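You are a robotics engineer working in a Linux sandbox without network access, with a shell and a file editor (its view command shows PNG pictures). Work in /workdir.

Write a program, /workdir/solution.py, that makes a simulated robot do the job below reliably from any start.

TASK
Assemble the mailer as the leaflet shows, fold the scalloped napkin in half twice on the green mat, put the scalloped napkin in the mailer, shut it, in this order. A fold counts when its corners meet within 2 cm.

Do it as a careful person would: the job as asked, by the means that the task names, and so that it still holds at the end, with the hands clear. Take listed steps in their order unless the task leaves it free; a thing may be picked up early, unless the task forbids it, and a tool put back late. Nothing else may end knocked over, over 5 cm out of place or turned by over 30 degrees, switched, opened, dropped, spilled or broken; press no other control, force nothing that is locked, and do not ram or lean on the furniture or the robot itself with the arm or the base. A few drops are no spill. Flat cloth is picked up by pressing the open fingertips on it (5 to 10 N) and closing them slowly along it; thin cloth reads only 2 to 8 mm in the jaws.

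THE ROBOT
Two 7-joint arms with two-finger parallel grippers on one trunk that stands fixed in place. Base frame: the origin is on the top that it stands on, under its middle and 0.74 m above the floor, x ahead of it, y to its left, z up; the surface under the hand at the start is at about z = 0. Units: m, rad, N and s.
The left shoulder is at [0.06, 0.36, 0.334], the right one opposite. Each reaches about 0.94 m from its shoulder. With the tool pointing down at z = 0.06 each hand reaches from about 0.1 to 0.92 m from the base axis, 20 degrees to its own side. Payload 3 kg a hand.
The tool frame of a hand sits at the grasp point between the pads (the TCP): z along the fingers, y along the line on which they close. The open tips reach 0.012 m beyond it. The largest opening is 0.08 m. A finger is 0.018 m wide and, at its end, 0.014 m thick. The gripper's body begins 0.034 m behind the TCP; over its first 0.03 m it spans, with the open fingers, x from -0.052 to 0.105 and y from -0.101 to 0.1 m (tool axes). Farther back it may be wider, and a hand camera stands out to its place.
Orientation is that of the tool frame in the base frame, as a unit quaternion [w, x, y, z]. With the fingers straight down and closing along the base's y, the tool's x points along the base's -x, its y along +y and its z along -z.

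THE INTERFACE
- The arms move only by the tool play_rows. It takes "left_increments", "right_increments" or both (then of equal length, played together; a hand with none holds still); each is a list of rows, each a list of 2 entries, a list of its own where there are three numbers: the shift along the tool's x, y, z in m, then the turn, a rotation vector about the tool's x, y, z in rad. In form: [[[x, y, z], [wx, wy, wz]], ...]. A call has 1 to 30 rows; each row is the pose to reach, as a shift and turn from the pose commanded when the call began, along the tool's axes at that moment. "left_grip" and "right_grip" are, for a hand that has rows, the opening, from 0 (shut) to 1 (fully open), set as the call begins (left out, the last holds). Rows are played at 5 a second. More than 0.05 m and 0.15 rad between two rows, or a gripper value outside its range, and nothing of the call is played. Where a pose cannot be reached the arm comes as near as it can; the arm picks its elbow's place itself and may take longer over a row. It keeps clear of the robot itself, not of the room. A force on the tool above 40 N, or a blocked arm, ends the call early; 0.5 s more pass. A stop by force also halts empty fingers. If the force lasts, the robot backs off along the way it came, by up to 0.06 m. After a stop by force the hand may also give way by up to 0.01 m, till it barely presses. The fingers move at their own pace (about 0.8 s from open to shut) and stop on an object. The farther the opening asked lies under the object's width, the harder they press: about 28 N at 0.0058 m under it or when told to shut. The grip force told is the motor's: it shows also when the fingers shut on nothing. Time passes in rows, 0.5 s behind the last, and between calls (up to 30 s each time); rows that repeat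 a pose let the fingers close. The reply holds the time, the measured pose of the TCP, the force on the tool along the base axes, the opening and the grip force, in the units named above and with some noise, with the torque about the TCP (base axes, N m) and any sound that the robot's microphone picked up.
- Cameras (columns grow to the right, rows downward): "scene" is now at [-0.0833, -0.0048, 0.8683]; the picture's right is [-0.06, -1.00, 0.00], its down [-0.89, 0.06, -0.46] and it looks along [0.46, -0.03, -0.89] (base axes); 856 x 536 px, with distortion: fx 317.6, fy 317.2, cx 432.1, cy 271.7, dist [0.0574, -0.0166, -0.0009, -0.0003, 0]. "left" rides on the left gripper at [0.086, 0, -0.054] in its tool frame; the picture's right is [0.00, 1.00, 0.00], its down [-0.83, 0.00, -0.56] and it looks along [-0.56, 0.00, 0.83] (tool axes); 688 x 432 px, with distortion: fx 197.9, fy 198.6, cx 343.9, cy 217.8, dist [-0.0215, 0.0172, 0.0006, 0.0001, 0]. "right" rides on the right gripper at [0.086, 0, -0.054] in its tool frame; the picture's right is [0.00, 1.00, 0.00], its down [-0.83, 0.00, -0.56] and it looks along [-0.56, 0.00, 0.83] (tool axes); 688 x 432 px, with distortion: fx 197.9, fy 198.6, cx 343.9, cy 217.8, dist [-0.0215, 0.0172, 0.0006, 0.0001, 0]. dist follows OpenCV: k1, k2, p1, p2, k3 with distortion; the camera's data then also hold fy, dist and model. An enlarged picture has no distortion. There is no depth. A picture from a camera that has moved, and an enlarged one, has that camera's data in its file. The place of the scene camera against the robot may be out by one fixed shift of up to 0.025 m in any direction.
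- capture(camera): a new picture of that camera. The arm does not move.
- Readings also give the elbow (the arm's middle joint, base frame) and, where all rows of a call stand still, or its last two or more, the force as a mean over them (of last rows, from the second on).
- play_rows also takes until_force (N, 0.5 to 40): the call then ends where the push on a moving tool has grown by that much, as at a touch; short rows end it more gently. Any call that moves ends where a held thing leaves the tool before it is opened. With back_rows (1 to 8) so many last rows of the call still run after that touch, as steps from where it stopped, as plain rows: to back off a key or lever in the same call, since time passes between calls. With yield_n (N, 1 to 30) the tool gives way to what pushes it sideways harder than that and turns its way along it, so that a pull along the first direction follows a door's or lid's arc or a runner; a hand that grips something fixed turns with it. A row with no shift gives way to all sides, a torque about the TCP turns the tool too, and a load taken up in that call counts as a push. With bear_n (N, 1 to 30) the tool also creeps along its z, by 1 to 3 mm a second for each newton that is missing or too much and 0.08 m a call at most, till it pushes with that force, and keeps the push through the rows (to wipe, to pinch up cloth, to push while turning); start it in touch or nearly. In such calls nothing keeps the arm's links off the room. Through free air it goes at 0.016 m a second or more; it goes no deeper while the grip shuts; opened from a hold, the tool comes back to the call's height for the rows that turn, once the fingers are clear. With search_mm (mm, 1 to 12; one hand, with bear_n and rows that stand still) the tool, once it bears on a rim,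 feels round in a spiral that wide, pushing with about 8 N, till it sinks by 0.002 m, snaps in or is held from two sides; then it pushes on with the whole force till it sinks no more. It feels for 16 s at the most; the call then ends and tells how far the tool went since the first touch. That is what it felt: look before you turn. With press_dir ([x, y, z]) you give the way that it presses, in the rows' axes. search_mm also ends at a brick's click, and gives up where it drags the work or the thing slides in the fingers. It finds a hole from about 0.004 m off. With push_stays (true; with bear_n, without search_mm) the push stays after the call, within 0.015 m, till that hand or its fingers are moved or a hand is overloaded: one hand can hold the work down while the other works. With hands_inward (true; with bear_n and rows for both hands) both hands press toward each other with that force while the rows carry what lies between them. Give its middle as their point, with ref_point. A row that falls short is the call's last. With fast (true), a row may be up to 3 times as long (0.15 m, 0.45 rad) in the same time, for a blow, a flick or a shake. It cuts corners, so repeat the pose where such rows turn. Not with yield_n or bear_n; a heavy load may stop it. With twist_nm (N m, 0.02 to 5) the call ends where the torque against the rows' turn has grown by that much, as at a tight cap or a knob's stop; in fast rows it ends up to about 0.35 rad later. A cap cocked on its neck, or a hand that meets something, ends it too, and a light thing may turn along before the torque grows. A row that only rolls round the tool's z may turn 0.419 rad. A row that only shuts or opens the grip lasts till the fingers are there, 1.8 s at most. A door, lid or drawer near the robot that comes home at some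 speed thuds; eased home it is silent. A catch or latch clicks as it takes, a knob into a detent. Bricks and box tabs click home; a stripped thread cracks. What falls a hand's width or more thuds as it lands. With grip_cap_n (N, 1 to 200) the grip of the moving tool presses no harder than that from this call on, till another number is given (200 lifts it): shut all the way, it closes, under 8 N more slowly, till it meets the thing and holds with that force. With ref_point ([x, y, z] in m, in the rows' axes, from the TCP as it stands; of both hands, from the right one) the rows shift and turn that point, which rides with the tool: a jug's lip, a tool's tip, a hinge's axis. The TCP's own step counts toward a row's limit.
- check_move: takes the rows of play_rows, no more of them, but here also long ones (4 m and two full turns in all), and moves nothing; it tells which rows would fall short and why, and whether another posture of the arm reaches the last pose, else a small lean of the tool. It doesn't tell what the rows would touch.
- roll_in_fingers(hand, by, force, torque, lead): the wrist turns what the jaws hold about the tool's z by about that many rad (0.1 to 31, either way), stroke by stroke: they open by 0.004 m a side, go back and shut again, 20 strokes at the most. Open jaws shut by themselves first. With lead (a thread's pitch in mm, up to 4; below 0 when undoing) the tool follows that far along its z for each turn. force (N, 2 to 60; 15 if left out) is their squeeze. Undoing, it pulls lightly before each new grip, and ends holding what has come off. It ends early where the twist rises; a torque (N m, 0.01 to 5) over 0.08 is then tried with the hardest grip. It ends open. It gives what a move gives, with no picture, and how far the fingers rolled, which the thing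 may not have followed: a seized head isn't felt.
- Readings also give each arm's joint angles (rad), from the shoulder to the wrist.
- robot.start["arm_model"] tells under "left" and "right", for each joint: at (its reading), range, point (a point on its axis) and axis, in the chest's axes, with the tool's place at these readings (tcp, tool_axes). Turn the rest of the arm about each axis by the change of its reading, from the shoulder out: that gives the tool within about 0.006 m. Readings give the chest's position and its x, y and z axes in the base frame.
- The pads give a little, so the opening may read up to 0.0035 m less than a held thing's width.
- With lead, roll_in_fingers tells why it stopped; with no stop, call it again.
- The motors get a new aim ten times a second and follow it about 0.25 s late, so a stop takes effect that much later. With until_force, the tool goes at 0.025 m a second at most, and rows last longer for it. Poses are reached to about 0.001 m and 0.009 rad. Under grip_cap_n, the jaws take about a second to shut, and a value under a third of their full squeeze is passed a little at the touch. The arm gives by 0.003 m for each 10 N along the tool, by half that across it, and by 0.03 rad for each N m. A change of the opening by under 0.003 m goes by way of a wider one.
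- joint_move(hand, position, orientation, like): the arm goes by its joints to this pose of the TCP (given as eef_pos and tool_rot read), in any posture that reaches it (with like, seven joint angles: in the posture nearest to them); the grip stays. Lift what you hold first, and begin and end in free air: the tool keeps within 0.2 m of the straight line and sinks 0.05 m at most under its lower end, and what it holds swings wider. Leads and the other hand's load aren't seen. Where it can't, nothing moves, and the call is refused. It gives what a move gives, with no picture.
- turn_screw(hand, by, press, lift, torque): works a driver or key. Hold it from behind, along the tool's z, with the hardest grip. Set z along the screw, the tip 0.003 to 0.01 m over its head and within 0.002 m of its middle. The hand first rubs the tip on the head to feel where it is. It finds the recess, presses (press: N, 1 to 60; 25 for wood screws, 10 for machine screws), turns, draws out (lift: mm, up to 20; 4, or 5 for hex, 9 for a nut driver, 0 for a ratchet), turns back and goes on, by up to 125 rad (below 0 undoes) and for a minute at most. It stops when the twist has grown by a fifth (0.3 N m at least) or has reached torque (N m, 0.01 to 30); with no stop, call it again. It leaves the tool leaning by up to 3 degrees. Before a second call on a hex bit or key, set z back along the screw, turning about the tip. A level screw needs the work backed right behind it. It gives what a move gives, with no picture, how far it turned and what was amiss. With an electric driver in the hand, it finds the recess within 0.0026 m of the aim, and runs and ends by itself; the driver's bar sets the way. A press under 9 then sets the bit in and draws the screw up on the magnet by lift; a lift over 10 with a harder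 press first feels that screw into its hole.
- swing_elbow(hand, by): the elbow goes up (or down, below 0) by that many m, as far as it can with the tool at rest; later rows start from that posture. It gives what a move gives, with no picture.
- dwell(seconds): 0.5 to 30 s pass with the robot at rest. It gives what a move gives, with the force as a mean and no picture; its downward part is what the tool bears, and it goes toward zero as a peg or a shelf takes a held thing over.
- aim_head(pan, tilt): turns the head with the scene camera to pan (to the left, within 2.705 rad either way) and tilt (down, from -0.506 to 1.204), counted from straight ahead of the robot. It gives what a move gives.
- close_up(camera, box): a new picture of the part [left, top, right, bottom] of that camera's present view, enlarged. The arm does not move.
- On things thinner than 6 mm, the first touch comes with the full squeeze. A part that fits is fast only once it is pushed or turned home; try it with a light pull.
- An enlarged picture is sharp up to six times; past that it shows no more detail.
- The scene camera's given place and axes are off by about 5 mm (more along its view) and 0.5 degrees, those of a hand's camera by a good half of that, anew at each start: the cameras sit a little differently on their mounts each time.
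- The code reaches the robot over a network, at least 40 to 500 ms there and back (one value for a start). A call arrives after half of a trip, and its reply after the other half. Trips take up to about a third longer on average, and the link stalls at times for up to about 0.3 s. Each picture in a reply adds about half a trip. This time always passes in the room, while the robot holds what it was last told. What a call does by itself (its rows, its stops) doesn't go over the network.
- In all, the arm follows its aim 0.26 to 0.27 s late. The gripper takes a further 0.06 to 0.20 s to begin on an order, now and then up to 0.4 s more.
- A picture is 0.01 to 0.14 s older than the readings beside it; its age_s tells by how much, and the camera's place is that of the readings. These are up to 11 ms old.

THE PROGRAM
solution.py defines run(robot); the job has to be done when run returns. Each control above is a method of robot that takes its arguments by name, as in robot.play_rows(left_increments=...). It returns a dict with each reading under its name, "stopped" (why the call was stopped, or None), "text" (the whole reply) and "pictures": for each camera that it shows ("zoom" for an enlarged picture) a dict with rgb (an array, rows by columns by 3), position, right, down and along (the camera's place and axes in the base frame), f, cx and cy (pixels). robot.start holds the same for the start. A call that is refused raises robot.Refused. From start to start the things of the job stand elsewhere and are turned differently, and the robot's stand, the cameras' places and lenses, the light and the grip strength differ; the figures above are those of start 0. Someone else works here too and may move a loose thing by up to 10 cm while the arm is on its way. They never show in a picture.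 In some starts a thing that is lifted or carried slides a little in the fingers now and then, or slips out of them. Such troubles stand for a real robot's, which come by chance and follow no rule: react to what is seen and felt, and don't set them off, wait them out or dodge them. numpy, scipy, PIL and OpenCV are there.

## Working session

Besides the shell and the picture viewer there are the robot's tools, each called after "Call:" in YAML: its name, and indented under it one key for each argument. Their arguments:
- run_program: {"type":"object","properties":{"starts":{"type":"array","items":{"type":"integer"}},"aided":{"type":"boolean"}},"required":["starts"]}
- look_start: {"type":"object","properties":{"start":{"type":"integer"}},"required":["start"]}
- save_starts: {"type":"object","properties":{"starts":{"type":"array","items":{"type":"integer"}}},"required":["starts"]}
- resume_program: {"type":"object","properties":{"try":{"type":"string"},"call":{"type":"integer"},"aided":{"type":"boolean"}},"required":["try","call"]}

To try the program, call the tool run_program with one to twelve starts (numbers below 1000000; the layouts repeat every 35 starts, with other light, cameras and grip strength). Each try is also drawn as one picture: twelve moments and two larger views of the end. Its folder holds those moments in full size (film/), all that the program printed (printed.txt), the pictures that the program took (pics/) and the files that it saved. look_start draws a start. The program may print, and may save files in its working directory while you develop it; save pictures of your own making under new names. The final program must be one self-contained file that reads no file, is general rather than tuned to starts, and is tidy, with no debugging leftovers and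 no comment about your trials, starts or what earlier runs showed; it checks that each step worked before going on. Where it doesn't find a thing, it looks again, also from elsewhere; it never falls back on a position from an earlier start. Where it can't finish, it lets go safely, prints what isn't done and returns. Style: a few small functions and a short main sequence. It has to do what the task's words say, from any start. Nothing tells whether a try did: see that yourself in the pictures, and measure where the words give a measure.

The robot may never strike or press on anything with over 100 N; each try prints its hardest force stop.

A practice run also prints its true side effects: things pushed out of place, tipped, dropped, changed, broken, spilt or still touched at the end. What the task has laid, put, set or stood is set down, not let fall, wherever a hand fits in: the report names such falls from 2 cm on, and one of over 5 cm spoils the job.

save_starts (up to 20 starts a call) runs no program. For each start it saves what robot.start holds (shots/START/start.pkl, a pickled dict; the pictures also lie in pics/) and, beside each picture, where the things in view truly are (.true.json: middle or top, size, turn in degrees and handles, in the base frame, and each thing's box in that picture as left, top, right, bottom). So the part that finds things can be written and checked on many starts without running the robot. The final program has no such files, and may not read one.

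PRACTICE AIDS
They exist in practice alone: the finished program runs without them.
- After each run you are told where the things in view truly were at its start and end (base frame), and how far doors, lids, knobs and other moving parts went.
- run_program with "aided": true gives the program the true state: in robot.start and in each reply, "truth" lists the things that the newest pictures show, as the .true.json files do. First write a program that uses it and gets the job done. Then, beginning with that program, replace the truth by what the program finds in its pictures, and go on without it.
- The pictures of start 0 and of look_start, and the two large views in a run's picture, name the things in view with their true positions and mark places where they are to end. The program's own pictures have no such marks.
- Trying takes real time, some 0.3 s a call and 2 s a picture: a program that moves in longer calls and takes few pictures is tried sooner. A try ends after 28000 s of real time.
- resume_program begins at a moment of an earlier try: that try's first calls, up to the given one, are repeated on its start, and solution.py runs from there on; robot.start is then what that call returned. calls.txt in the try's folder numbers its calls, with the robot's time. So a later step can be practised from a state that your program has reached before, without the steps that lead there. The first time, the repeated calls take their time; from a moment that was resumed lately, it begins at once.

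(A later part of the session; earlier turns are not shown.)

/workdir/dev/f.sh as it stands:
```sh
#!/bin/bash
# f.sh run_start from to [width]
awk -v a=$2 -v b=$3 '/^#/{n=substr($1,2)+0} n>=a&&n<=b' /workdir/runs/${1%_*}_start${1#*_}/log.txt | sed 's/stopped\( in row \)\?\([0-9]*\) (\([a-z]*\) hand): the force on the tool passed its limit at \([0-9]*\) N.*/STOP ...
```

```bash
cd /workdir && cat src/plan.py
```

```text
# ---------------------------------------------------------------- reach and clearance

BACK_WALL, SIDE_WALL = 0.38, 0.83     # from the middle of the mat
MAT = 0.158                           # half its size
CLEAR, AMPLE = 0.03, 0.04             # room to spare that will do, and past which more is no better
GRIPS = [('left', -1), ('right', 1), ('left', 1), ('right', -1)]     # hand and end of the front wall
STRETCHED = 0.467                     # elbow angle of an arm at its full length


class Arm:
    """Kinematics of one arm, for many postures at once."""

    def __init__(self, start, hand):
        model, chest = start['arm_model'][hand], vec(*start['chest position'])
        self.side = 1 if hand == 'left' else -1
        self.zero = vec(*model['at'])
        self.low, self.high = np.transpose(model['range'])
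        self.points = model['point'] + chest
        self.axes = model['axis'] / np.linalg.norm(model['axis'], axis=1, keepdims=True)
        self.tool = shift(*(model['tcp'] + chest))
        self.tool[:3, :3] = Rotation.from_matrix(np.transpose(model['tool_axes'])).as_matrix()
        self.inward = -self.side * np.sign(self.forward(np.array([[0, 0, 0, 1.5, 0, 1.5, 0]]))[2][5, 0, 1])

    def forward(self, q):
        """Tool poses, and a point and the direction of every joint axis."""
        pose, points, axes = np.tile(np.eye(4), (len(q), 1, 1)), [], []
        for point, axis, angle in zip(self.points, self.axes, (q - self.zero).T):
            points.append(pose[:, :3] @ np.r_[point, 1])
            axes.append(pose[:, :3, :3] @ axis)
            joint = np.tile(np.eye(4), (len(q), 1, 1))
            joint[:, :3, :3] = Rotation.from_rotvec(np.outer(angle, axis)).as_matrix()
            joint[:, :3, 3] = point - joint[:, :3, :3] @ point
            pose = pose @ joint
        return pose @ self.tool, np.array(points), np.array(axes)

    def solve(self, q, goals, rounds=4, upright=False):
        """Postures near `q` that reach the goals, and by how much they miss them.

        `upright` asks for an elbow in the upright plane through shoulder and wrist.
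        """
        low, high = self.low + 0.02, self.high - 0.02
        for left in range(rounds, -1, -1):
            pose, points, axes = self.forward(q)
            turn = Rotation.from_matrix(goals[:, :3, :3] @ pose[:, :3, :3].transpose(0, 2, 1)).as_rotvec()
            error = np.c_[goals[:, :3, 3] - pose[:, :3, 3], 0.3 * turn]
            if not left:
                return q, np.linalg.norm(error, axis=1)
            slope = np.concatenate([np.cross(axes, pose[:, :3, 3] - points), 0.3 * axes], 2).transpose(1, 2, 0)
            eased = (slope * np.clip(np.minimum(q - low, high - q) / 0.3, 0.02, 1)[:, None]).transpose(0, 2, 1)
            inverse = eased @ np.linalg.inv(slope @ eased + 1e-4 * np.eye(6))
            drift = 0.3 * (np.maximum(0, 0.5 - q + low) - np.maximum(0, 0.5 - high + q))
            if upright:
                out = np.cross(UP, points[5] - points[0]) * self.side
                out /= np.linalg.norm(out, axis=1, keepdims=True)
                lever = (np.cross(axes[:3], points[3] - points[:3]) * out).sum(2).T
                drift[:, :3] -= 10 * lever * ((points[3] - points[0]) * out).sum(1)[:, None]
            step = (inverse @ error[..., None] + (left > 2) * (np.eye(7) - inverse @ slope) @ drift[..., None])[..., 0]
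            q = np.clip(q + step / np.maximum(1, abs(step).max(1, keepdims=True) / 0.3), low, high)

    def reach(self, goals):
        """Elbow-up postures for the goals, found afresh."""
        wrist = goals[:, :3, 3] - 0.2 * goals[:, :3, 2] - self.points[0]
        q = np.tile([0, 0.3, 0, 2.2, 0, 0.64, 0], (len(goals), 1))
        q[:, 0] = np.arctan2(wrist[:, 1], wrist[:, 0]) * np.sign(self.axes[0, 2])
        pose, _, axes = self.forward(q)
        roll = np.radians(facing_of(goals) - facing_of(pose)) * np.sign(axes[6, :, 2])
        middle = (self.low[6] + self.high[6]) / 2
        q[:, 6] = (roll - middle + np.pi) % (2 * np.pi) - np.pi + middle
        return self.solve(np.clip(q, self.low + 0.05, self.high - 0.05), goals, 14, True)[0]

    def balls(self, q):
        """The arm as balls (x, y, z, radius): 4 column, 4 upper arm, 13 forearm, 15 hand, 2 fingers."""
        pose, p, a = self.forward(q)
        bulge = p[5] + 0.075 * self.inward * a[5]

        def hand(x, y, z):
            return pose[:, :3] @ (x, y, z, 1)
        links = [(p[0] - 0.22 * UP, p[0], .085, 4), (p[1], p[2], .075, 4),
                 (p[3] - .055 * a[3], p[3] + .055 * a[3], .065, 2), (bulge + .4 * (p[3] - p[5]), bulge, .05, 3),
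                 (p[3], p[4], .065, 6), (p[5] - .03 * a[5], p[5] + .03 * a[5], .06, 2),
                 (hand(0, 0, -.25), hand(0, 0, -.12), .052, 4), (hand(.085, 0, -.068),) * 2 + (.022, 1),
                 (hand(-.02, -.075, -.061), hand(-.02, .075, -.061), .027, 5),
                 (hand(.01, -.075, -.061), hand(.01, .075, -.061), .027, 5),
                 (hand(0, -.04, 0), hand(0, .04, 0), .012, 2)]
        return np.stack([np.c_[start + t * (end - start), np.full(len(q), radius)]
                         for start, end, radius, count in links for t in np.linspace(0, 1, count)], 1)


def facing_of(poses):
    """Direction of the camera side of hands, as it would be if they stood upright."""
    x, z = poses[..., :3, 0], poses[..., :3, 2]
    x = x - x[..., 2:] * (z - UP) / (z[..., 2:] - 1)
    return np.degrees(np.arctan2(x[..., 1], x[..., 0]))


def as_balls(points):
    return np.concatenate([points, np.zeros(points.shape[:-1] + (1,))], -1)


def seen_from(places, balls):
    return np.concatenate([(balls[..., :3] - places[:, None, :3, 3]) @ places[:, :3, :3], balls[..., 3:]], -1)


def apart(a, b):
    """Least gap between two sets of balls, for each of many cases."""
    centres = a[..., :, None, :3].astype('f4') - b[..., None, :, :3].astype('f4')
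    gaps = np.sqrt(np.einsum('...i,...i', centres, centres)) - a[..., :, None, 3] - b[..., None, :, 3]
    return gaps.min((-1, -2), initial=1.)


def room_gap(rig, balls):
    x, y, z, radius = np.moveaxis(balls, -1, 0)
    front, end = rig.leaflet
    leaflet = np.linalg.norm(np.maximum(0, [0.93 * (front + 0.4 * z - x), end - y, z - 0.265]), axis=0) + 0.01
    return (np.min([rig.mat[0] + BACK_WALL - x, y - rig.mat[1] + SIDE_WALL - 0.015, leaflet], 0) - radius).min(-1)


def arm_gap(rig, hand, q):
    """How much an arm in the postures `q` has to spare, and its balls."""
    arm = rig.arms[hand]
    balls = arm.balls(q)
    pole = np.hypot(balls[:, 8:, 0] + 0.05, balls[:, 8:, 1]) - balls[:, 8:, 3] - 0.02
    bend = q[:, 3] - STRETCHED
    return np.min([0.4 * np.minimum(q - arm.low, arm.high - q).min(1) - 0.01, 0.09 * bend * abs(bend) + 0.014,
                   apart(balls[:, 19:], balls[:, :5]), room_gap(rig, balls[:, 8:]), pole.min(1)], 0), balls


def posture(rig, hand):
    return np.array([rig.now[hand + '_joint angles']])


def other(hand):
    return HANDS[hand == 'left']


def raised(arm, q, pose, heights=(0.07, 0.12, 0.18, 0.25, 0.32)):
    """Postures with the hand lifted from `pose` to each of the heights."""
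    found = []
    for height in heights:
        q = arm.solve(q, (shift(z=max(0., height - pose[2, 3])) @ pose)[None], 6)[0]
        found.append(q[0])
    return found


def best_route(rig, hand, goal):
    """Postures on the way up, across and down to `goal` that keep clear of things."""
    arm, start = rig.arms[hand], posture(rig, hand)
    end = arm.reach(goal[None])
    ups, downs = raised(arm, start, rig.aim[hand]), raised(arm, end, goal)
    middles = np.array([(up + down) / 2 for up in ups for down in downs])
    poses = arm.forward(middles)[0]
    detours = [arm.solve(middles, shift(*by) @ poses, 6, upright=True)[0]
               for by in ((0, 0, .1), (.12, 0, 0), (-.12, 0, 0), (0, .12, 0), (0, -.12, 0))]
    ends = [(a, b) for a in arm.forward(np.array(ups))[0] for b in arm.forward(np.array(downs))[0]]
    detours += [arm.solve(middles, np.array([between(*pair, t) for pair in ends]), 14, upright=True)[0]
                for t in (0.3, 0.5, 0.7)]
    routes = np.array([(start[0], ups[i // len(downs)], middle, downs[i % len(downs)], end[0])
                       for some in [middles] + detours for i, middle in enumerate(some)])
    card = as_balls(card_points(rig.box, rig.folds, 0.02))
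    neighbour = rig.arms[other(hand)].balls(posture(rig, other(hand)))[0]
    spare, walls, tips = np.ones((4, 4, len(routes))), np.ones(len(routes)), []
    for leg, count in enumerate((2, 8, 8, 3)):
        for t in np.linspace(0, 1, count + 1)[:-1] + 0.5 / count:
            room, balls = arm_gap(rig, hand, (1 - t) * routes[:, leg] + t * routes[:, leg + 1])
            near = apart(balls[:, 8:] if leg in (1, 2) else balls[:, 8:-12], card) + 0.01
            low = balls[:, -12:, 2].min(1) - 0.02 + (leg in (0, 3))
            spare[leg] = np.minimum(spare[leg], [room, near, low, apart(balls[:, 8:], neighbour) + 0.01])
            walls = np.minimum(walls, room_gap(rig, balls[:, 8:]) + 0.01 * (leg == 0))
            tips.append(balls[:, -1, :3])
    effort = np.linalg.norm(np.diff(tips, axis=0), axis=2).sum(0) + 0.2 * (np.arange(len(routes)) >= len(middles))
    lack = np.maximum(0, CLEAR - spare)
    best = np.argmin(effort + 20 * lack.max((0, 1)) + 10 * lack.sum((0, 1)) + 100 * np.maximum(0, 0.01 - walls))
    if walls[best] < 0 or spare[..., best].min() < -0.04:
        raise Failed('the %s hand has no clear way' % hand)
    rig.spare = spare[..., best].min()  # dev
    return routes[best, [1, 3] if best < len(middles) else [1, 2, 3]]


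def travel(rig, hand, goal, grip=None):
    if isinstance(rig, Rehearsal):
        return rig.jump(hand, goal)
    far, turn = gap(shift(z=goal[2, 3] - rig.aim[hand][2, 3]) @ rig.aim[hand], goal)
    if far < 0.03 and turn < 0.2:
        return rig.go(hand, shift(z=max(0., rig.aim[hand][2, 3] - goal[2, 3])) @ goal, goal, grip=grip, speed=0.12)
    postures = best_route(rig, hand, goal)
    rise = max(0., rig.arms[hand].forward(postures)[0][0, 2, 3] - rig.aim[hand][2, 3])
    if rise > 0.01 or grip is not None and abs(grip - rig.width(hand)) > 0.005:
        rig.go(hand, shift(z=rise) @ rig.aim[hand], grip=grip)
    for q in postures[1:]:
        rig.swing_to(hand, q)
    rig.go(hand, goal, grip=grip)


class Rehearsal(Rig):
    """Stands in for the robot and notes the poses that a step asks for, in the mailer's frame."""

    def __init__(self, rig):
        self.box, self.folds, self.packed = np.eye(4), dict(rig.folds), rig.packed
        self.aim, self.moments, self.holder, self.clicked = {}, [], None, set()
        self.margin, self.clicks = 0., 0

    def call(self, control, **arguments):
        pass

    def settle(self, hand):
        pass

    def width(self, hand):
        return CARD

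    def force(self, hand):
        return np.zeros(3)

    def jump(self, hand, goal):
        self.aim[hand] = goal
        self.moments.append((hand, goal, True, dict(self.folds)))

    def move(self, paths, folding=(), **options):
        before = dict(self.folds)
        if 'bear_n' in options:     # the robot does not steer its elbows in such calls
            self.margin = 0.008
        for hand, path in paths.items():
            for part, pose in enumerate(path, 1):
                for name in folding:
                    self.folds[name] = np.interp(part, (0, len(path)), (before.get(name, 0), folding[name]))
                far, turn = gap(pose, [moment[1] for moment in self.moments if moment[0] == hand][-1])
                if far > 0.04 or turn > 0.3:
                    self.moments.append((hand, pose, False, dict(self.folds)))
            self.aim[hand] = path[-1]


def card_gap(rig, places, folds):
    """How far the card stays from the mat, the room and the right arm's foot, at each of `places`."""
    points = as_balls(card_points(np.eye(4), folds) @ places[:, :3, :3].transpose(0, 2, 1) + places[:, None, :3, 3])
    x, y, z = points[..., 0], points[..., 1], points[..., 2]
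    mat = np.maximum(np.maximum(abs(x - rig.mat[0]), abs(y - rig.mat[1])) - MAT - rig.keep_off, z - 0.01)
    mat = np.minimum(mat + CLEAR, 4 * mat + 0.014)
    foot = np.where(z > 0.01, np.maximum(x - 0.15, abs(y + 0.36) - 0.09) + 0.015, x + 0.1)
    return np.minimum(np.minimum(mat, foot).min(1), room_gap(rig, points) + 0.01)


def arms_gap(left, right):
    """How much there is to spare between the arms; their forearms do not go quite where they are expected."""
    return np.min([apart(left[:, 8:], right[:, :19]) - 0.005, apart(left[:, 8:19], right[:, 19:]),
                   apart(left[:, 19:], right[:, 19:]) + 0.025], 0)


def step_gap(rig, step, places):
    """How much there is to spare when `step` is done with the mailer at each of `places`."""
    trial = Rehearsal(rig)
    step(trial)
    spare, q, balls = {'card': card_gap(rig, places, rig.folds)}, {}, {}

    def note(kind, room):
        spare[kind] = np.minimum(spare.get(kind, 1), room)
    for hand, pose, afresh, folds in trial.moments:
        arm, goals = rig.arms[hand], places @ pose
        q[hand], miss = arm.solve(arm.reach(goals) if afresh else q[hand], goals, 5)
        room, balls[hand] = arm_gap(rig, hand, q[hand])
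        note(hand, np.where(miss > 0.004, -miss, room))
        links = np.concatenate([some[:, 8:21] for some in balls.values()], 1)
        note('lid', apart(seen_from(places, links), as_balls(card_points(np.eye(4), folds, 0.1))) + 0.01)
        if len(balls) == 2:
            note('arms', arms_gap(balls['left'], balls['right']) - trial.margin)
    return AMPLE - np.linalg.norm(np.maximum(0, AMPLE - np.array(list(spare.values()))), axis=0)


def card_clearance(rig, paths, folds):
    """`card_gap` along paths that all begin where the mailer is; what is tight there already does not count."""
    room = np.array([card_gap(rig, path, folds) for path in paths])
    return np.maximum(room, room - min(room[0, 0] - 0.025, 0)) + 0.005


def slide_gap(rig, grip, paths):
    """How much an arm has to spare while it takes the mailer by `grip` along each of the `paths`."""
    trial = Rehearsal(rig)
    take_front_wall(trial, *grip)
    hand, arm, lid = grip[0], rig.arms[grip[0]], as_balls(card_points(np.eye(4), trial.folds, 0.1))
    q = posture(rig, hand) if grip == rig.holder else arm.reach((rig.box @ trial.held)[None])
    q, spare = np.tile(q, (len(paths), 1)), 1
    for places in paths.swapaxes(0, 1):
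        q, miss = arm.solve(q, places @ trial.held, 5)
        room, balls = arm_gap(rig, hand, q)
        spare = np.minimum(spare, np.minimum(np.where(miss > 0.004, -miss, room + 0.01),
                                             apart(seen_from(places, balls[:, 8:21]), lid) + 0.025))
    return spare


def bowed_path(start, end, bow):
    return [shift(*4 * t * (1 - t) * vec(*bow)) @ between(start, end, t) for t in np.linspace(0, 1, 13)]


def best_place(rig, ways, yaws):
    """Which of the `ways` of doing a step has most room, and where the mailer should stand for it.

    Returns the way, the grip on the front wall that takes the mailer there (None if it may stay) and its path.
    """
    here = [step_gap(rig, way, rig.box[None])[0] for way in ways]
    rig.spare = max(here),  # dev
    if max(here) < CLEAR:
        places = np.array([flat(x, rig.mat[1] - y, yaw) for x in np.arange(0.28, 0.56, 0.03)
                           for y in np.arange(0.29, 0.58, 0.03) for yaw in yaws])
        places = places[card_gap(rig, places, rig.folds) > 0.015]
        spare = np.array([step_gap(rig, way, places) for way in ways])
        worth = spare.max(0) - [np.dot(gap(rig.box, place), (0.02, 0.004)) for place in places]
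        options = [(i, share, bow) for i in np.argsort(-worth)[:20] if spare[:, i].max() > max(here) + 0.006
                   for share in (1, 0.6, 0.3)[:1 if max(here) > 0 else 3]
                   for bow in ((0, 0), (0, -.05), (.06, -.06), (-.06, -.06), (0, -.12))]
        if options:
            paths = np.array([bowed_path(rig.box, between(rig.box, places[i], share), bow)
                              for i, share, bow in options])
            card = card_clearance(rig, paths, {**rig.folds, 'front': 85}).min(1)
            room = np.minimum([slide_gap(rig, grip, paths) for grip in GRIPS], card)
            score = np.minimum(0.3 * np.minimum(room, AMPLE), 3 * room - 0.054)
            score += [[0.002 * (grip == rig.holder)] for grip in GRIPS]
            score += [worth[i] - 0.008 * (share < 1) - 0.02 * (1 - share) - 0.02 * np.linalg.norm(bow)
                      for i, share, bow in options]
            grip, option = np.unravel_index(np.argmax(score), score.shape)
            if room[grip, option] > min(max(here), 0.02):
                rig.spare += spare[:, options[option][0]].max(), room[grip, option]  # dev
                return ways[spare[:, options[option][0]].argmax()], GRIPS[grip], list(paths[option, 1:])
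    if max(here) < -0.02:
        raise Failed('there is no room for the hands')
    return ways[np.argmax(here)], None, []


def best_carry(rig, goals):
    """The grip on the flat blank, and its path, that get nearest to one of the places `goals`."""
    paths = np.array([bowed_path(rig.box, goal, bow)
                      for goal in goals for bow in ((0, 0), (0, -.05), (.05, -.03), (.1, -.03))])
    grips = edge_grips()
    room = np.tile(card_clearance(rig, paths, rig.folds), (len(grips), 1))
    q, balls = {}, {}
    for i in range(paths.shape[1]):
        for hand, arm in rig.arms.items():
            poses = np.concatenate([paths[:, i] @ grip[hand] for grip in grips])
            q[hand], miss = arm.solve(q[hand] if i else arm.reach(poses), poses, 5)
            spare, balls[hand] = arm_gap(rig, hand, q[hand])
            off_mat = abs(poses[:, :2, 3] - rig.mat).max(1) - MAT - 0.005
            room[:, i] = np.min([room[:, i], np.where(miss > 0.004, -miss, spare), off_mat], 0)
        room[:, i] = np.minimum(room[:, i], arms_gap(balls['left'], balls['right']))
    room = np.minimum.accumulate(np.minimum(room, AMPLE), 1).reshape(len(grips), len(paths), -1)
    to_go = np.array([[min(np.dot(gap(place, goal), (1, 0.2)) for goal in goals) for place in path] for path in paths])
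    worth = np.minimum(room, 10 * room - 0.22) - 0.5 * (to_go + 0.03 * (to_go > 0.001))
    grip, path, end = np.unravel_index(np.argmax(worth[..., 2:]), worth[..., 2:].shape)
    rig.spare = room[grip, path, end + 2]  # dev
    return grips[grip], list(paths[path, 1:end + 3])


def swept(rig, step):
    """The hand that begins `step`, and the room that it and the card take up till the other hand joins in."""
    trial = Rehearsal(rig)
    step(trial)
    first, balls = trial.moments[0][0], []
    arm = rig.arms[first]
    for hand, pose, afresh, folds in trial.moments:
        if hand != first:
            break
        goal = (rig.box @ pose)[None]
        q = arm.solve(arm.reach(goal) if afresh else q, goal, 5)[0]
        balls += [arm.balls(q)[0, 8:], as_balls(card_points(rig.box, folds, 0.06))]
        if afresh or pose is trial.moments[-1][1]:
            balls.append(arm.balls(arm.solve(q, shift(z=0.1) @ goal, 5)[0])[0, 8:])
    return first, np.concatenate(balls)


def stand_clear(rig, hand, balls):
    """Take a hand to a resting place, unless it is well away from `balls` already."""
    arm, y = rig.arms[hand], rig.mat[1]
    if apart(arm.balls(posture(rig, hand))[0, 8:], balls) > 0.05:
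        return
    if hand == 'left':
        rests = [tool((x, y + by, z), 150) for x, by, z in ((.33, -.03, .2), (.33, .1, .2), (.38, .28, .3))]
    else:
        rests = [tool((x, max(y - by, -0.62), z), 190)
                 for z in (.3, .42, .54) for by in (.55, .66) for x in (.42, .52, .33)]
    room, arms = arm_gap(rig, hand, arm.reach(np.array(rests)))
    travel(rig, hand, rests[np.argmax(np.min([room + 0.025, apart(arms[:, 8:], balls), 0.065 + 0 * room], 0))])


def go_to_view(rig, hand, target, facings):
    """Take a hand to where its camera has a good view of `target`."""
    arm, neighbour = rig.arms[hand], rig.arms[other(hand)].balls(posture(rig, other(hand)))[0]
    offsets = np.array([(x, y, z) for x in (0, .07, .14, -.07) for y in (0, .1, -.1) for z in (.22, .3, .38)])
    poses = np.array([tool(vec(*target[:2], 0) + offset, facing) for facing in facings for offset in offsets])
    q, miss = arm.solve(arm.reach(poses), poses)
    room, balls = arm_gap(rig, hand, q)
    card = as_balls(card_points(rig.box, rig.folds, 0.02))
    room = np.min([room, apart(balls[:, 8:], card), apart(balls[:, 8:], neighbour), 0.04 - 20 * miss], 0)
    travel(rig, hand, poses[np.argmax(20 * room - np.tile(np.linalg.norm(offsets, axis=1), len(facings)))])
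```

```bash
cd /workdir && for s in 109 116 108; do echo "== $s"; n=$(grep -e '-- shut_lid' runs/072_start$s/log.txt | head -1 | sed 's/.*call //'); dev/f.sh 072_$s $n 2000 150 | grep -v -e 'travel' | head -70; done
```

```text
== 109
#556 899s lower_lid:11  L[0,0,0] w0.0 
#557 901s lower_lid:11  R[0,0,0] w0.0 
#559 904s lower_lid:11  R[0,-1,0] w0.0 
#560 907s both:1  M=(343,-189,2,280,0) rw=86 lw=84 L[-3,10,2] w0.0 R[2,-9,-1] w0.0 
#561 912s both:1  M=(346,-186,3,280,1) rw=90 lw=90 L[-2,9,-1] w0.0 R[2,-9,1] w0.0 left hand out of reach, approached as far as the arm can: row 20 (ro
#562 912s both:1  M=(346,-182,8,279,4) L[-2,8,0] w0.0 R[1,-9,2] w0.0 left hand out of reach, approached as far as the arm can: row 1 (row 1: joint 5 a
#563 913s both:1  M=(346,-183,8,279,4) L[-2,9,1] w0.0 R[2,-9,0] w0.0 left hand out of reach, approached as far as the arm can: row 1 (row 1: joint 5 a
#564 919s lower_lid:15  L[-1,8,0] w0.0 R[1,-10,1] w0.0 
#565 920s both:1  M=(346,-184,8,279,3) L[-2,9,1] w0.0 R[2,-9,-1] w0.0 left hand out of reach, approached as far as the arm can: row 1 (row 1: joint 5 
#566 920s both:1  M=(346,-184,7,279,3) L[-3,8,0] w0.0 R[2,-9,0] w0.0 left hand out of reach, approached as far as the arm can: row 1 (row 1: joint 5 a
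#567 921s both:1  M=(345,-188,2,280,0) L[-2,11,0] w0.0 R[1,-11,0] w0.0 left hand out of reach, approached as far as the arm can: row 1 (row 1: joint 5
#568 923s both:1  M=(345,-190,2,281,0) L=60 rw=94 L[-2,11,1] w0.0 R[2,-12,-1] w0.0 
#569 924s both:1  M=(343,-189,2,281,0) rw=87 lw=87 
#570 926s both:1  R[-1,0,1] w0.0 
   look 40 pics 3 err -0.4,-2.2,0.0 share 0.93 doubt 0.6 moved 2   
#574 929s tuck_in:9  R[-1,1,1] w40.1 
#575 932s tuck_in:9  B=92 
#576 933s tuck_in:9  R[1,0,1] w40.1 
#578 936s tuck_in:12  L[1,0,0] w40.1 
#579 938s tuck_in:12  gap19
#580 939s tuck_in:12  L[0,0,0] w40.1 gap20
#581 942s tuck_in:13  L=67 
#582 944s tuck_in:15  M=(348,-188,2,280,0) L=71 T=74 L[-7,0,2] w41.1 R[5,0,0] w40.1 
#583 947s tuck_in:16  L=83 T=65 L[-7,-2,4] w41.2 R[7,1,0] w40.1 
#584 949s tuck_in:22  M=(345,-188,2,280,0) T=55 
#585 951s tuck_in:23  L=85 T=49 L[-1,-1,2] w40.1 
#586 952s tuck_in:24  T=38 L[-2,1,6] w39.9 
#587 953s tuck_in:24  L=87 T=17 L[-2,4,14] w39.8 
#588 958s tuck_in:25  T=10 L[-2,3,11] w39.8 
#589 959s let_up:1  T=23 
#590 960s let_up:2  T=29 
   look 41 pics 3 err -1.4,-1.8,0.1 share 0.87 doubt 0.9 moved 4   
   look 42 pics 3 err -0.3,-1.3,0.2 share 0.94 doubt 0.6 moved 2   
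== 116
#563 906s lower_lid:11  L[-1,0,0] w0.3 
#564 909s lower_lid:11  rw=58 R[-1,0,0] w0.0 
#566 914s lower_lid:11  R[0,-1,-1] w0.0 
#567 916s both:1  M=(341,-189,2,280,0) rw=87 lw=85 L[-2,8,1] w0.3 R[2,-9,0] w0.0 
#568 921s both:1  M=(343,-186,4,280,2) rw=92 lw=92 L[-2,10,0] w0.3 R[3,-10,2] w0.0 left hand out of reach, approached as far as the arm can: row 20 (r
#569 922s both:1  M=(344,-183,10,279,5) L[-2,10,1] w0.3 R[2,-8,1] w0.0 left hand out of reach, approached as far as the arm can: row 1 (row 1: joint 5
#570 923s both:1  M=(344,-183,9,280,5) rw=90 L[-2,10,1] w0.3 R[2,-9,1] w0.0 left hand out of reach, approached as far as the arm can: row 1 (row 1: jo
#571 928s lower_lid:15  M=(344,-183,10,280,5) L[-2,9,0] w0.3 R[2,-11,1] w0.0 
#572 929s both:1  M=(345,-184,9,279,4) L[-2,10,0] w0.3 R[1,-8,0] w0.0 left hand out of reach, approached as far as the arm can: row 1 (row 1: joint 5 
#573 930s both:1  M=(344,-184,8,279,4) L[-1,10,1] w0.3 R[2,-10,0] w0.0 left hand out of reach, approached as far as the arm can: row 1 (row 1: joint 5
#574 932s both:1  M=(343,-180,9,279,5) L=62 rw=87 lw=109 L[-1,7,-1] w0.3 R[0,-7,2] w0.0 
#575 933s both:1  M=(344,-189,2,281,0) lw=87 
   look 40 pics 3 err 0.2,-1.4,0.0 share 0.95 doubt 0.7 moved 5   
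#580 938s tuck_in:9  R[0,0,0] w40.1 
#581 941s tuck_in:9  B=91 
#582 942s tuck_in:9  R[0,1,0] w40.1 
#584 945s tuck_in:12  L[0,1,0] w39.8 
#586 950s tuck_in:12  gap19
#587 951s tuck_in:12  L[0,0,0] w39.8 gap20
#588 953s tuck_in:13  L=69 T=56 
#589 955s tuck_in:15  M=(349,-188,2,280,0) L=73 T=72 L[-7,-1,2] w40.8 R[6,0,-1] w40.1 
#590 958s tuck_in:16  M=(350,-188,2,280,0) L=84 T=61 L[-6,-1,3] w40.5 R[7,2,0] w40.1 
#591 960s tuck_in:22  M=(347,-189,2,280,0) T=56 
#592 962s tuck_in:23  L=86 T=48 L[0,0,3] w39.9 
#593 962s tuck_in:24  T=38 L[-3,0,6] w39.7 
#594 964s tuck_in:24  L=88 T=13 L[-3,2,12] w39.7 R[1,0,1] w40.1 
#595 969s tuck_in:25  T=6 L[-3,0,11] w39.7 
#596 970s let_up:1  M=(347,-188,2,280,0) T=20 
#597 970s let_up:2  T=25 
   look 41 pics 3 err -0.4,-0.3,-0.0 share 0.80 doubt 0.9 moved 5   
#605 984s stand_clear:11  R[-1,1,0] w40.1 
   look 42 pics 3 err 0.4,-0.2,0.0 share 0.94 doubt 0.6 moved 0   
== 108
#530 870s lower_lid:11  L[-1,0,0] w0.1 
#531 872s lower_lid:11  R[1,0,0] w0.0 
#533 875s lower_lid:11  R[0,1,0] w0.0 
#534 878s both:1  M=(372,-138,2,280,0) rw=92 lw=92 L[-1,8,2] w0.1 R[1,-10,1] w0.0 
#535 883s both:1  M=(373,-138,2,280,0) rw=94 lw=94 L[-1,6,1] w0.1 R[1,-6,0] w0.0 
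#536 888s lower_lid:15  M=(373,-139,2,280,0) L[-2,7,1] w0.1 R[1,-6,-1] w0.0 
#537 890s both:1  M=(371,-140,2,280,0) L=58 L[-2,6,1] w0.1 R[1,-7,0] w0.0 
#538 892s both:1  M=(371,-139,2,280,0) rw=86 lw=86 
   look 37 pics 3 err 1.0,-2.3,-0.1 share 0.93 doubt 0.6 moved 1 {lw:(86,61)}  
#543 897s tuck_in:9  R[1,0,0] w40.1 
#544 900s tuck_in:9  B=92 
#545 901s tuck_in:9  R[0,0,0] w40.1 
#547 904s tuck_in:12  L[0,1,0] w40.2 
#548 906s tuck_in:12  L[0,0,2] w40.2 gap21
#549 906s tuck_in:12  L[0,0,0] w40.2 gap21
#550 909s tuck_in:13  M=(372,-140,2,280,0) L=66 T=58 
#551 911s tuck_in:15  M=(378,-140,2,279,0) L=68 T=93 L[-6,0,1] w40.5 R[4,0,0] w40.1 
#552 914s tuck_in:16  M=(378,-139,2,279,0) L=79 rw=88 lw=88 L[-5,-1,2] w40.5 R[5,1,1] w39.9 
#553 916s tuck_in:22  M=(371,-140,2,278,0) L[0,0,-2] w39.9 
#554 918s tuck_in:23  M=(372,-141,2,279,0) L=85 L[-1,-1,2] w39.8 
#555 919s tuck_in:24  M=(373,-141,2,279,0) L=87 T=91 L[0,1,3] w39.8 
#556 920s tuck_in:24  L=90 L[-1,0,3] w39.8 
#557 925s tuck_in:25  L[0,-1,2] w40.0 
   look 38 pics 3 err -0.7,-1.2,0.2 share 0.88 doubt 0.8 moved 3   
   look 39 pics 3 err 0.0,-0.2,-0.4 share 0.97 doubt 0.5 moved 1   
```

```bash
cd /workdir && for s in 108 109 111 116 118 119 125 129 131 138 139; do echo "== $s"; n=$(grep -e '-- shut_lid' runs/072_start$s/log.txt | head -1 | sed 's/.*call //'); dev/f.sh 072_$s $n 2000 110 | grep -e 'tuck_in:1[356]' -e 'look' | head -4; grep -c 'both.*out of reach' runs/072_start$s/log.txt; done; grep -h 'both.*out of reach' runs/072_start109/log.txt | head -2; grep -h -e '== shut' runs/072_*/log.txt
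```

```text
== 108
   look 37 pics 3 err 1.0,-2.3,-0.1 share 0.93 doubt 0.6 moved 1 {lw:(86,61)}  
#550 909s tuck_in:13  M=(372,-140,2,280,0) L=66 T=58 
#551 911s tuck_in:15  M=(378,-140,2,279,0) L=68 T=93 L[-6,0,1] w40.5 R[4,0,0] w40.1 
#552 914s tuck_in:16  M=(378,-139,2,279,0) L=79 rw=88 lw=88 L[-5,-1,2] w40.5 R[5,1,1] w39.9 
0
== 109
   look 40 pics 3 err -0.4,-2.2,0.0 share 0.93 doubt 0.6 moved 2   
#581 942s tuck_in:13  L=67 
#582 944s tuck_in:15  M=(348,-188,2,280,0) L=71 T=74 L[-7,0,2] w41.1 R[5,0,0] w40.1 
#583 947s tuck_in:16  L=83 T=65 L[-7,-2,4] w41.2 R[7,1,0] w40.1 
6
== 111
   look 57 pics 3 err 0.7,-2.0,-0.0 share 0.92 doubt 0.7 moved 3   
#792 1452s tuck_in:13  M=(344,-241,2,280,0) L=66 
#793 1454s tuck_in:15  M=(350,-239,2,279,0) L=68 T=89 L[-6,-2,1] w40.9 R[4,1,0] w40.2 
#794 1458s tuck_in:16  M=(350,-240,2,279,0) L=75 T=85 L[-5,3,19] w41.9 R[4,1,0] w40.2 
6
== 116
   look 40 pics 3 err 0.2,-1.4,0.0 share 0.95 doubt 0.7 moved 5   
#588 953s tuck_in:13  L=69 T=56 
#589 955s tuck_in:15  M=(349,-188,2,280,0) L=73 T=72 L[-7,-1,2] w40.8 R[6,0,-1] w40.1 
#590 958s tuck_in:16  M=(350,-188,2,280,0) L=84 T=61 L[-6,-1,3] w40.5 R[7,2,0] w40.1 
5
== 118
   look 38 pics 3 err 0.0,-0.3,0.0 share 0.97 doubt 0.6 moved 2   
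#545 994s tuck_in:13  L=68 L[0,0,2] w40.0 
#546 996s tuck_in:15  M=(346,-190,2,280,0) T=91 L[-5,-1,2] w41.0 R[6,1,-2] w40.1 
#547 999s tuck_in:16  L=81 L[-5,-1,2] w40.4 R[5,0,0] w40.1 
6
== 119
   look 37 pics 3 err -0.4,-1.1,0.2 share 0.98 doubt 0.6 moved 3   
#531 921s tuck_in:13  M=(375,-170,2,281,0) L=67 
#532 923s tuck_in:15  M=(379,-169,2,280,0) L=69 T=88 L[-6,-1,2] w40.8 R[6,0,0] w39.9 
#533 926s tuck_in:16  L=75 L[-5,2,22] w42.4 R[5,0,0] w40.3 
0
== 125
   look 47 pics 3 err 0.1,-0.7,-0.0 share 0.96 doubt 0.6 moved 2   
#629 1138s tuck_in:13  M=(373,-289,2,279,0) L=67 T=58 
#630 1140s tuck_in:15  M=(379,-288,2,279,0) L=69 T=80 L[-5,-1,2] w40.3 R[3,1,1] w40.0 
#631 1142s tuck_in:16  M=(380,-287,2,279,0) L=75 T=85 L[-4,6,19] w41.8 R[6,1,-1] w40.0 
1
== 129
   look 41 pics 3 err -0.1,-0.0,0.1 share 0.97 doubt 0.6 moved 1   
#588 899s tuck_in:13  M=(369,-260,2,281,0) L=69 
#589 901s tuck_in:15  M=(374,-260,2,281,0) T=91 L[-6,-1,2] w40.4 R[5,1,-1] w39.9 
#590 904s tuck_in:16  L=82 L[-5,-1,1] w40.7 R[5,0,-1] w40.1 
3
== 131
   look 47 pics 3 err 1.6,-2.2,0.0 share 0.94 doubt 0.7 moved 1   
#663 1292s tuck_in:13  M=(340,-190,2,280,0) L=68 
#664 1295s tuck_in:15  M=(345,-189,2,279,0) T=90 L[-6,-1,3] w40.3 R[4,2,0] w40.0 
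#665 1298s tuck_in:16  M=(345,-190,2,279,0) L=80 T=92 L[-4,2,2] w40.5 R[3,0,0] w40.0 
5
== 138
   look 41 pics 3 err -0.7,-1.0,-0.1 share 0.96 doubt 0.6 moved 2   
#584 956s tuck_in:13  M=(372,-166,2,279,0) L=66 T=58 
#585 958s tuck_in:15  M=(376,-165,2,278,0) L=68 T=90 L[-6,-1,3] w41.0 R[4,0,-1] w40.0 
#586 960s tuck_in:16  M=(377,-166,2,279,0) L=80 T=93 L[-4,0,1] w41.1 R[6,0,-1] w40.0 
0
== 139
   look 53 pics 3 err 0.4,0.2,0.1 share 0.98 doubt 0.5 moved 1   
#718 1158s tuck_in:13  L=69 
#719 1160s tuck_in:15  M=(345,-220,2,281,0) T=90 L[-5,-1,2] w40.6 R[5,2,-1] w40.2 
#720 1163s tuck_in:16  M=(345,-219,2,281,0) L=81 L[-4,-1,3] w40.3 R[4,1,-1] w40.2 
6
#561 912s both:1  M=(346,-186,3,280,1) rw=90 lw=90 L[-2,9,-1] w0.0 R[2,-9,1] w0.0 left hand out of reach, approached as far as the arm can: row 20 (row 20: joint 5 at its end (1 is at the shoulder); short by 0.007 m and 0.052 rad)
#562 912s both:1  M=(346,-182,8,279,4) L[-2,8,0] w0.0 R[1,-9,2] w0.0 left hand out of reach, approached as far as the arm can: row 1 (row 1: joint 5 at its end (1 is at the shoulder); short by 0.014 m and 0.105 rad)
== shut_lid (68, 45) [-0.256  0.022  0.063] ('left', -1) [(0.37, -0.32, 280)]
== shut_lid (66, 52) [0.026] None []
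== shut_lid (66, 52) [-0.25   0.025  0.056] ('left', -1) [(0.34, -0.32, 280)]
== shut_lid (66, 52) [0.025] None []
== shut_lid (66, 52) [-0.304  0.017  0.044] ('left', -1) [(0.34, -0.32, 280)]
== shut_lid (66, 52) [0.018] None []
== shut_lid (66, 52) [-0.145  0.025  0.029] ('right', -1) [(0.34, -0.32, 280)]
== shut_lid (66, 52) [0.025] None []
== shut_lid (66, 52) [-0.256  0.025  0.066] ('left', -1) [(0.34, -0.32, 280)]
== shut_lid (66, 52) [0.025] None []
== shut_lid (66, 52) [-0.25   0.026  0.086] ('left', -1) [(0.37, -0.35, 280)]
== shut_lid (66, 52) [0.026] None []
== shut_lid (66, 52) [-0.281  0.011  0.05 ] ('left', -1) [(0.37, -0.32, 280)]
== shut_lid (66, 52) [0.009] None []
== shut_lid (66, 52) [-0.233  0.023  0.054] ('left', -1) [(0.37, -0.29, 280)]
== shut_lid (66, 52) [0.024] None []
== shut_lid (66, 52) [-0.221  0.025  0.054] ('left', -1) [(0.34, -0.32, 280)]
== shut_lid (66, 52) [0.025] None []
== shut_lid (66, 52) [-0.277  0.026  0.075] ('left', -1) [(0.37, -0.35, 280)]
== shut_lid (66, 52) [0.026] None []
== shut_lid (66, 52) [-0.255  0.023  0.019] ('right', 1) [(0.34, -0.35, 280)]
== shut_lid (66, 52) [0.016 0.023 0.079] ('left', -1) [(0.34, -0.35, 280)]
== shut_lid (66, 52) [0.014 0.023 0.079] ('left', -1) [(0.34, -0.35, 280)]
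== shut_lid (66, 52) [0.023] None []
```

```bash
cd /workdir && grep -H 'look.*{' runs/072_*/log.txt | sed 's/runs.072_start//; s/.log.txt: */ /; s/ cpu [0-9.]*//' | cut -c1-150; echo; grep -h 'look' runs/072_*/log.txt | awk '{split($6,a,","); e=sqrt(a[1]^2+a[2]^2); if(e>3.0||$8<0.8) print}' | sed 's/ cpu [0-9.]*//' | cut -c1-120
```

```text
108 look 37 pics 3 err 1.0,-2.3,-0.1 share 0.93 doubt 0.6 moved 1 {lw:(86,61)}  
111 look 31 pics 3 err -0.1,2.9,0.2 share 0.84 doubt 0.8 moved 2 {lf:(10,0)}   M=(486,-351,4,234,2)
111 look 58 pics 3 err -0.8,-0.9,0.2 share 0.86 doubt 1.1 moved 4 {T:(89,104)}  
116 look 13 pics 3 err -0.7,0.4,-0.1 share 0.85 doubt 0.6 moved 2 {F:(82,71)}  
116 look 21 pics 3 err 0.1,1.4,0.0 share 0.90 doubt 0.7 moved 2 {F:(83,73)}  
116 look 30 pics 3 err -0.8,-0.5,0.3 share 0.89 doubt 0.6 moved 1 {rw:(59,3)}  
118 look 9 pics 3 err -1.0,3.3,-0.2 share 0.77 doubt 0.7 moved 2 {F:(82,70)}  
119 look 38 pics 3 err -0.8,-0.6,0.2 share 0.78 doubt 1.2 moved 3 {T:(90,110)}  
125 look 48 pics 9 err 0.4,-0.0,-0.2 share 0.84 doubt 0.6 moved 6 {T:(90,105)}  
125 look 49 pics 3 err -0.5,-0.2,0.0 share 0.90 doubt 0.9 moved 0 {T:(90,105)}  
129 look 29 pics 3 err -0.2,0.5,-0.0 share 0.88 doubt 1.0 moved 2 {rw:(59,68)}  
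129 look 43 pics 3 err 0.2,-0.1,0.2 share 0.97 doubt 0.5 moved 0 {T:(87,111)}  
131 look 27 pics 3 err 1.2,-0.1,-0.1 share 0.94 doubt 0.7 moved 1 {F:(83,72)}  
131 look 29 pics 3 err 0.4,-0.3,-0.3 share 0.92 doubt 0.6 moved 2 {rf:(80,70)}  
139 look 35 pics 3 err -0.8,0.3,0.3 share 0.94 doubt 0.5 moved 3 {rf:(81,3)}  
139 look 54 pics 3 err 1.1,0.9,-0.4 share 0.78 doubt 1.0 moved 3 {T:(87,108)}  

   look 1 pics 3 err -2.0,-2.7,0.2 share 0.96 doubt 3.8 moved 5   
   look 8 pics 3 err -0.6,0.6,0.0 share 0.79 doubt 0.5 moved 1   
   look 16 pics 3 err 0.1,4.8,0.0 share 0.85 doubt 0.8 moved 1   
   look 25 pics 3 err 1.0,0.5,0.2 share 0.75 doubt 0.6 moved 3   
   look 26 pics 3 err 0.4,0.3,0.0 share 0.76 doubt 0.7 moved 1   
#391 665s look_at_napkin:3  
#392 666s look_at_napkin:3  
#431 734s look_at_napkin:3  
#432 735s look_at_napkin:3  
#469 783s look_at_napkin:3  
#470 784s look_at_napkin:3  
#471 785s look_at_napkin:3  
#473 786s look_at_napkin:3  
   look 8 pics 3 err 0.1,0.4,-0.0 share 0.78 doubt 0.6 moved 1   
   look 14 pics 3 err -1.5,0.7,-0.3 share 0.71 doubt 0.6 moved 4   
   look 24 pics 3 err -0.4,0.3,-0.1 share 0.78 doubt 0.6 moved 1   
   look 31 pics 3 err 0.4,-4.3,0.7 share 0.86 doubt 0.7 moved 2   
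   look 33 pics 3 err 0.1,-3.2,0.4 share 0.87 doubt 0.6 moved 3   
   look 34 pics 3 err -0.3,-0.8,-0.2 share 0.79 doubt 0.8 moved 3   
#405 679s look_at_napkin:3  
#406 680s look_at_napkin:3  
#453 756s look_at_napkin:3  
#454 760s look_at_napkin:3  
#455 760s look_at_napkin:3  
#495 813s look_at_napkin:3  
#496 814s look_at_napkin:3  
#497 815s look_at_napkin:3  
#499 816s look_at_napkin:3  
   look 14 pics 9 err -9.6,8.9,0.5 share 0.29 doubt 0.9 moved 13  the mailer is not to be seen 
   look 16 pics 9 err 0.2,-1.0,-0.0 share 0.74 doubt 0.4 moved 32   
   look 20 pics 3 err -0.5,-0.7,-0.2 share 0.73 doubt 0.5 moved 2   
   look 34 pics 3 err 0.9,3.4,-0.0 share 0.93 doubt 1.1 moved 1   
   look 40 pics 3 err 0.1,0.8,-0.3 share 0.62 doubt 0.7 moved 2   
   look 41 pics 3 err 1.2,-0.2,-0.2 share 0.76 doubt 0.6 moved 0   
   look 42 pics 3 err 0.1,0.5,0.1 share 0.75 doubt 0.6 moved 1   
   look 44 pics 3 err -0.4,0.8,-0.1 share 0.72 doubt 0.6 moved 2    M=(400,-299,2,290,0)
   look 47 pics 3 err 0.4,-0.4,0.2 share 0.79 doubt 0.6 moved 1    M=(313,-269,2,120,0)
#621 1138s look_at_napkin:3  R[0,-2,0] w29.6 
#622 1145s look_at_napkin:3  
#623 1146s look_at_napkin:3  
#662 1224s look_at_napkin:3  
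#663 1227s look_at_napkin:3  
#664 1228s look_at_napkin:3  
#703 1291s look_at_napkin:3  
#704 1293s look_at_napkin:3  
#705 1294s look_at_napkin:3  
#707 1296s look_at_napkin:3  
   look 8 pics 3 err -1.3,-0.6,0.1 share 0.70 doubt 0.6 moved 2   
   look 14 pics 3 err -1.1,0.2,-0.2 share 0.69 doubt 0.6 moved 6   
   look 27 pics 3 err 0.7,1.4,0.1 share 0.71 doubt 0.6 moved 1   
   look 28 pics 3 err 0.4,1.2,-0.2 share 0.73 doubt 0.7 moved 2   
   look 31 pics 3 err -1.1,-0.2,0.1 share 0.78 doubt 0.6 moved 3   
   look 33 pics 3 err -0.4,-0.2,-0.2 share 0.76 doubt 0.6 moved 2   
#417 694s look_at_napkin:3  
#418 694s look_at_napkin:3  
#466 769s look_at_napkin:3  
#467 772s look_at_napkin:3  
#468 773s look_at_napkin:3  
#507 824s look_at_napkin:3  
#508 825s look_at_napkin:3  
#509 826s look_at_napkin:3  
#511 827s look_at_napkin:3  
   look 6 pics 3 err -0.5,0.5,0.1 share 0.77 doubt 0.6 moved 1   
   look 9 pics 3 err -1.0,3.3,-0.2 share 0.77 doubt 0.7 moved 2 {F:(82,70)}  
   look 11 pics 3 err -1.0,0.3,-0.2 share 0.78 doubt 0.6 moved 2   
   look 15 pics 3 err -0.8,4.6,-0.0 share 0.88 doubt 0.9 moved 3   
   look 22 pics 3 err 2.3,4.1,0.0 share 0.68 doubt 0.8 moved 1   
   look 26 pics 3 err 0.5,1.4,0.1 share 0.75 doubt 0.7 moved 1   
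   look 32 pics 3 err 0.1,0.6,-0.4 share 0.79 doubt 0.7 moved 0   
#381 713s look_at_napkin:3  
#382 714s look_at_napkin:3  
#418 785s look_at_napkin:3  
#419 786s look_at_napkin:3  R[1,-2,0] w13.6 
#459 846s look_at_napkin:3  R[0,0,-2] w79.4 
#460 847s look_at_napkin:3  
#461 848s look_at_napkin:3  
#463 850s look_at_napkin:3  
   look 1 pics 3 err 4.3,-1.8,0.3 share 0.97 doubt 3.7 moved 3   
   look 8 pics 3 err -0.3,-0.0,0.0 share 0.79 doubt 0.6 moved 1   
   look 21 pics 3 err 1.1,1.1,-0.1 share 0.79 doubt 0.6 moved 1   
   look 24 pics 3 err 0.2,0.5,0.1 share 0.76 doubt 0.6 moved 1   
   look 25 pics 3 err -0.3,1.0,0.1 share 0.74 doubt 0.6 moved 1    M=(459,-199,2,281,0)
#367 659s look_at_napkin:3  
#368 660s look_at_napkin:3  
#407 732s look_at_napkin:3  
#408 733s look_at_napkin:3  
#450 787s look_at_napkin:3  
#451 789s look_at_napkin:3  
#452 790s look_at_napkin:3  
#454 791s look_at_napkin:3  
   look 38 pics 3 err -0.8,-0.6,0.2 share 0.78 doubt 1.2 moved 3 {T:(90,110)}  
   look 12 pics 3 err -0.3,0.1,-0.2 share 0.76 doubt 0.6 moved 1   
   look 30 pics 3 err 1.1,0.4,-0.2 share 0.64 doubt 0.7 moved 1   
   look 34 pics 3 err 0.9,1.0,-0.0 share 0.76 doubt 0.7 moved 1   
   look 35 pics 3 err -0.8,-2.0,0.0 share 0.76 doubt 0.7 moved 1   
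   look 37 pics 3 err -0.6,0.1,-0.5 share 0.79 doubt 0.8 moved 2   
   look 39 pics 3 err 0.3,0.4,-0.4 share 0.74 doubt 0.8 moved 2   
#462 842s look_at_napkin:3  
#463 849s look_at_napkin:3  
#464 850s look_at_napkin:3  
#502 922s look_at_napkin:3  
#503 923s look_at_napkin:3  
#544 985s look_at_napkin:3  
#545 986s look_at_napkin:3  
#546 988s look_at_napkin:3  
#548 989s look_at_napkin:3  
   look 10 pics 3 err -0.0,0.9,0.0 share 0.69 doubt 0.7 moved 1   
   look 22 pics 3 err -0.7,1.2,0.0 share 0.75 doubt 0.6 moved 2   
   look 23 pics 3 err -1.7,0.4,-0.1 share 0.75 doubt 0.7 moved 1   
   look 24 pics 3 err 1.5,2.7,0.2 share 0.75 doubt 0.8 moved 2   
#403 633s look_at_napkin:3  
#404 634s look_at_napkin:3  
#441 697s look_at_napkin:3  
#442 698s look_at_napkin:3  
#502 772s look_at_napkin:3  
#503 773s look_at_napkin:3  
#504 774s look_at_napkin:3  R[0,1,1] w80.0 
#506 775s look_at_napkin:3  
   look 1 pics 3 err 3.0,0.8,-0.1 share 0.99 doubt 3.5 moved 3   
   look 14 pics 3 err 0.2,2.0,-0.3 share 0.79 doubt 0.5 moved 1   
   look 24 pics 3 err 1.3,3.8,-0.3 share 0.81 doubt 0.8 moved 0    B=70
   look 30 pics 3 err 0.6,0.7,-0.5 share 0.76 doubt 0.7 moved 2   
   look 33 pics 3 err 1.8,0.1,-0.1 share 0.76 doubt 0.7 moved 1   
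   look 35 pics 9 err 1.0,0.6,-0.1 share 0.74 doubt 0.4 moved 3   
#492 973s look_at_napkin:3  
#493 974s look_at_napkin:3  
#539 1066s look_at_napkin:3  
#540 1067s look_at_napkin:3  
#577 1130s look_at_napkin:3  
#578 1131s look_at_napkin:3  
#579 1132s look_at_napkin:3  
#581 1134s look_at_napkin:3  
   look 26 pics 3 err 1.2,2.4,0.4 share 0.66 doubt 0.8 moved 4   
#423 702s look_at_napkin:3  
#424 703s look_at_napkin:3  
#462 770s look_at_napkin:3  
#463 771s look_at_napkin:3  
#502 822s look_at_napkin:3  
#503 824s look_at_napkin:3  
#504 825s look_at_napkin:3  L[0,2,-1] w13.8 
#506 826s look_at_napkin:3  
   look 21 pics 3 err 0.3,2.4,0.4 share 0.71 doubt 0.5 moved 0   
   look 34 pics 3 err -2.7,0.3,-0.0 share 0.78 doubt 0.7 moved 1   
   look 36 pics 3 err 0.6,-0.5,0.4 share 0.74 doubt 0.6 moved 1   
   look 39 pics 3 err -0.2,-0.2,0.2 share 0.72 doubt 0.6 moved 0    M=(310,-279,2,130,0)
   look 41 pics 3 err -1.0,0.1,0.2 share 0.79 doubt 0.7 moved 1   
   look 44 pics 3 err -0.1,0.1,0.1 share 0.78 doubt 0.7 moved 0   
#518 846s look_at_napkin:3  
#519 846s look_at_napkin:3  
#569 929s look_at_napkin:3  
#570 930s look_at_napkin:3  
#607 980s look_at_napkin:3  
#608 982s look_at_napkin:3  
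#609 982s look_at_napkin:3  
#611 984s look_at_napkin:3  
   look 54 pics 3 err 1.1,0.9,-0.4 share 0.78 doubt 1.0 moved 3 {T:(87,108)}  
```

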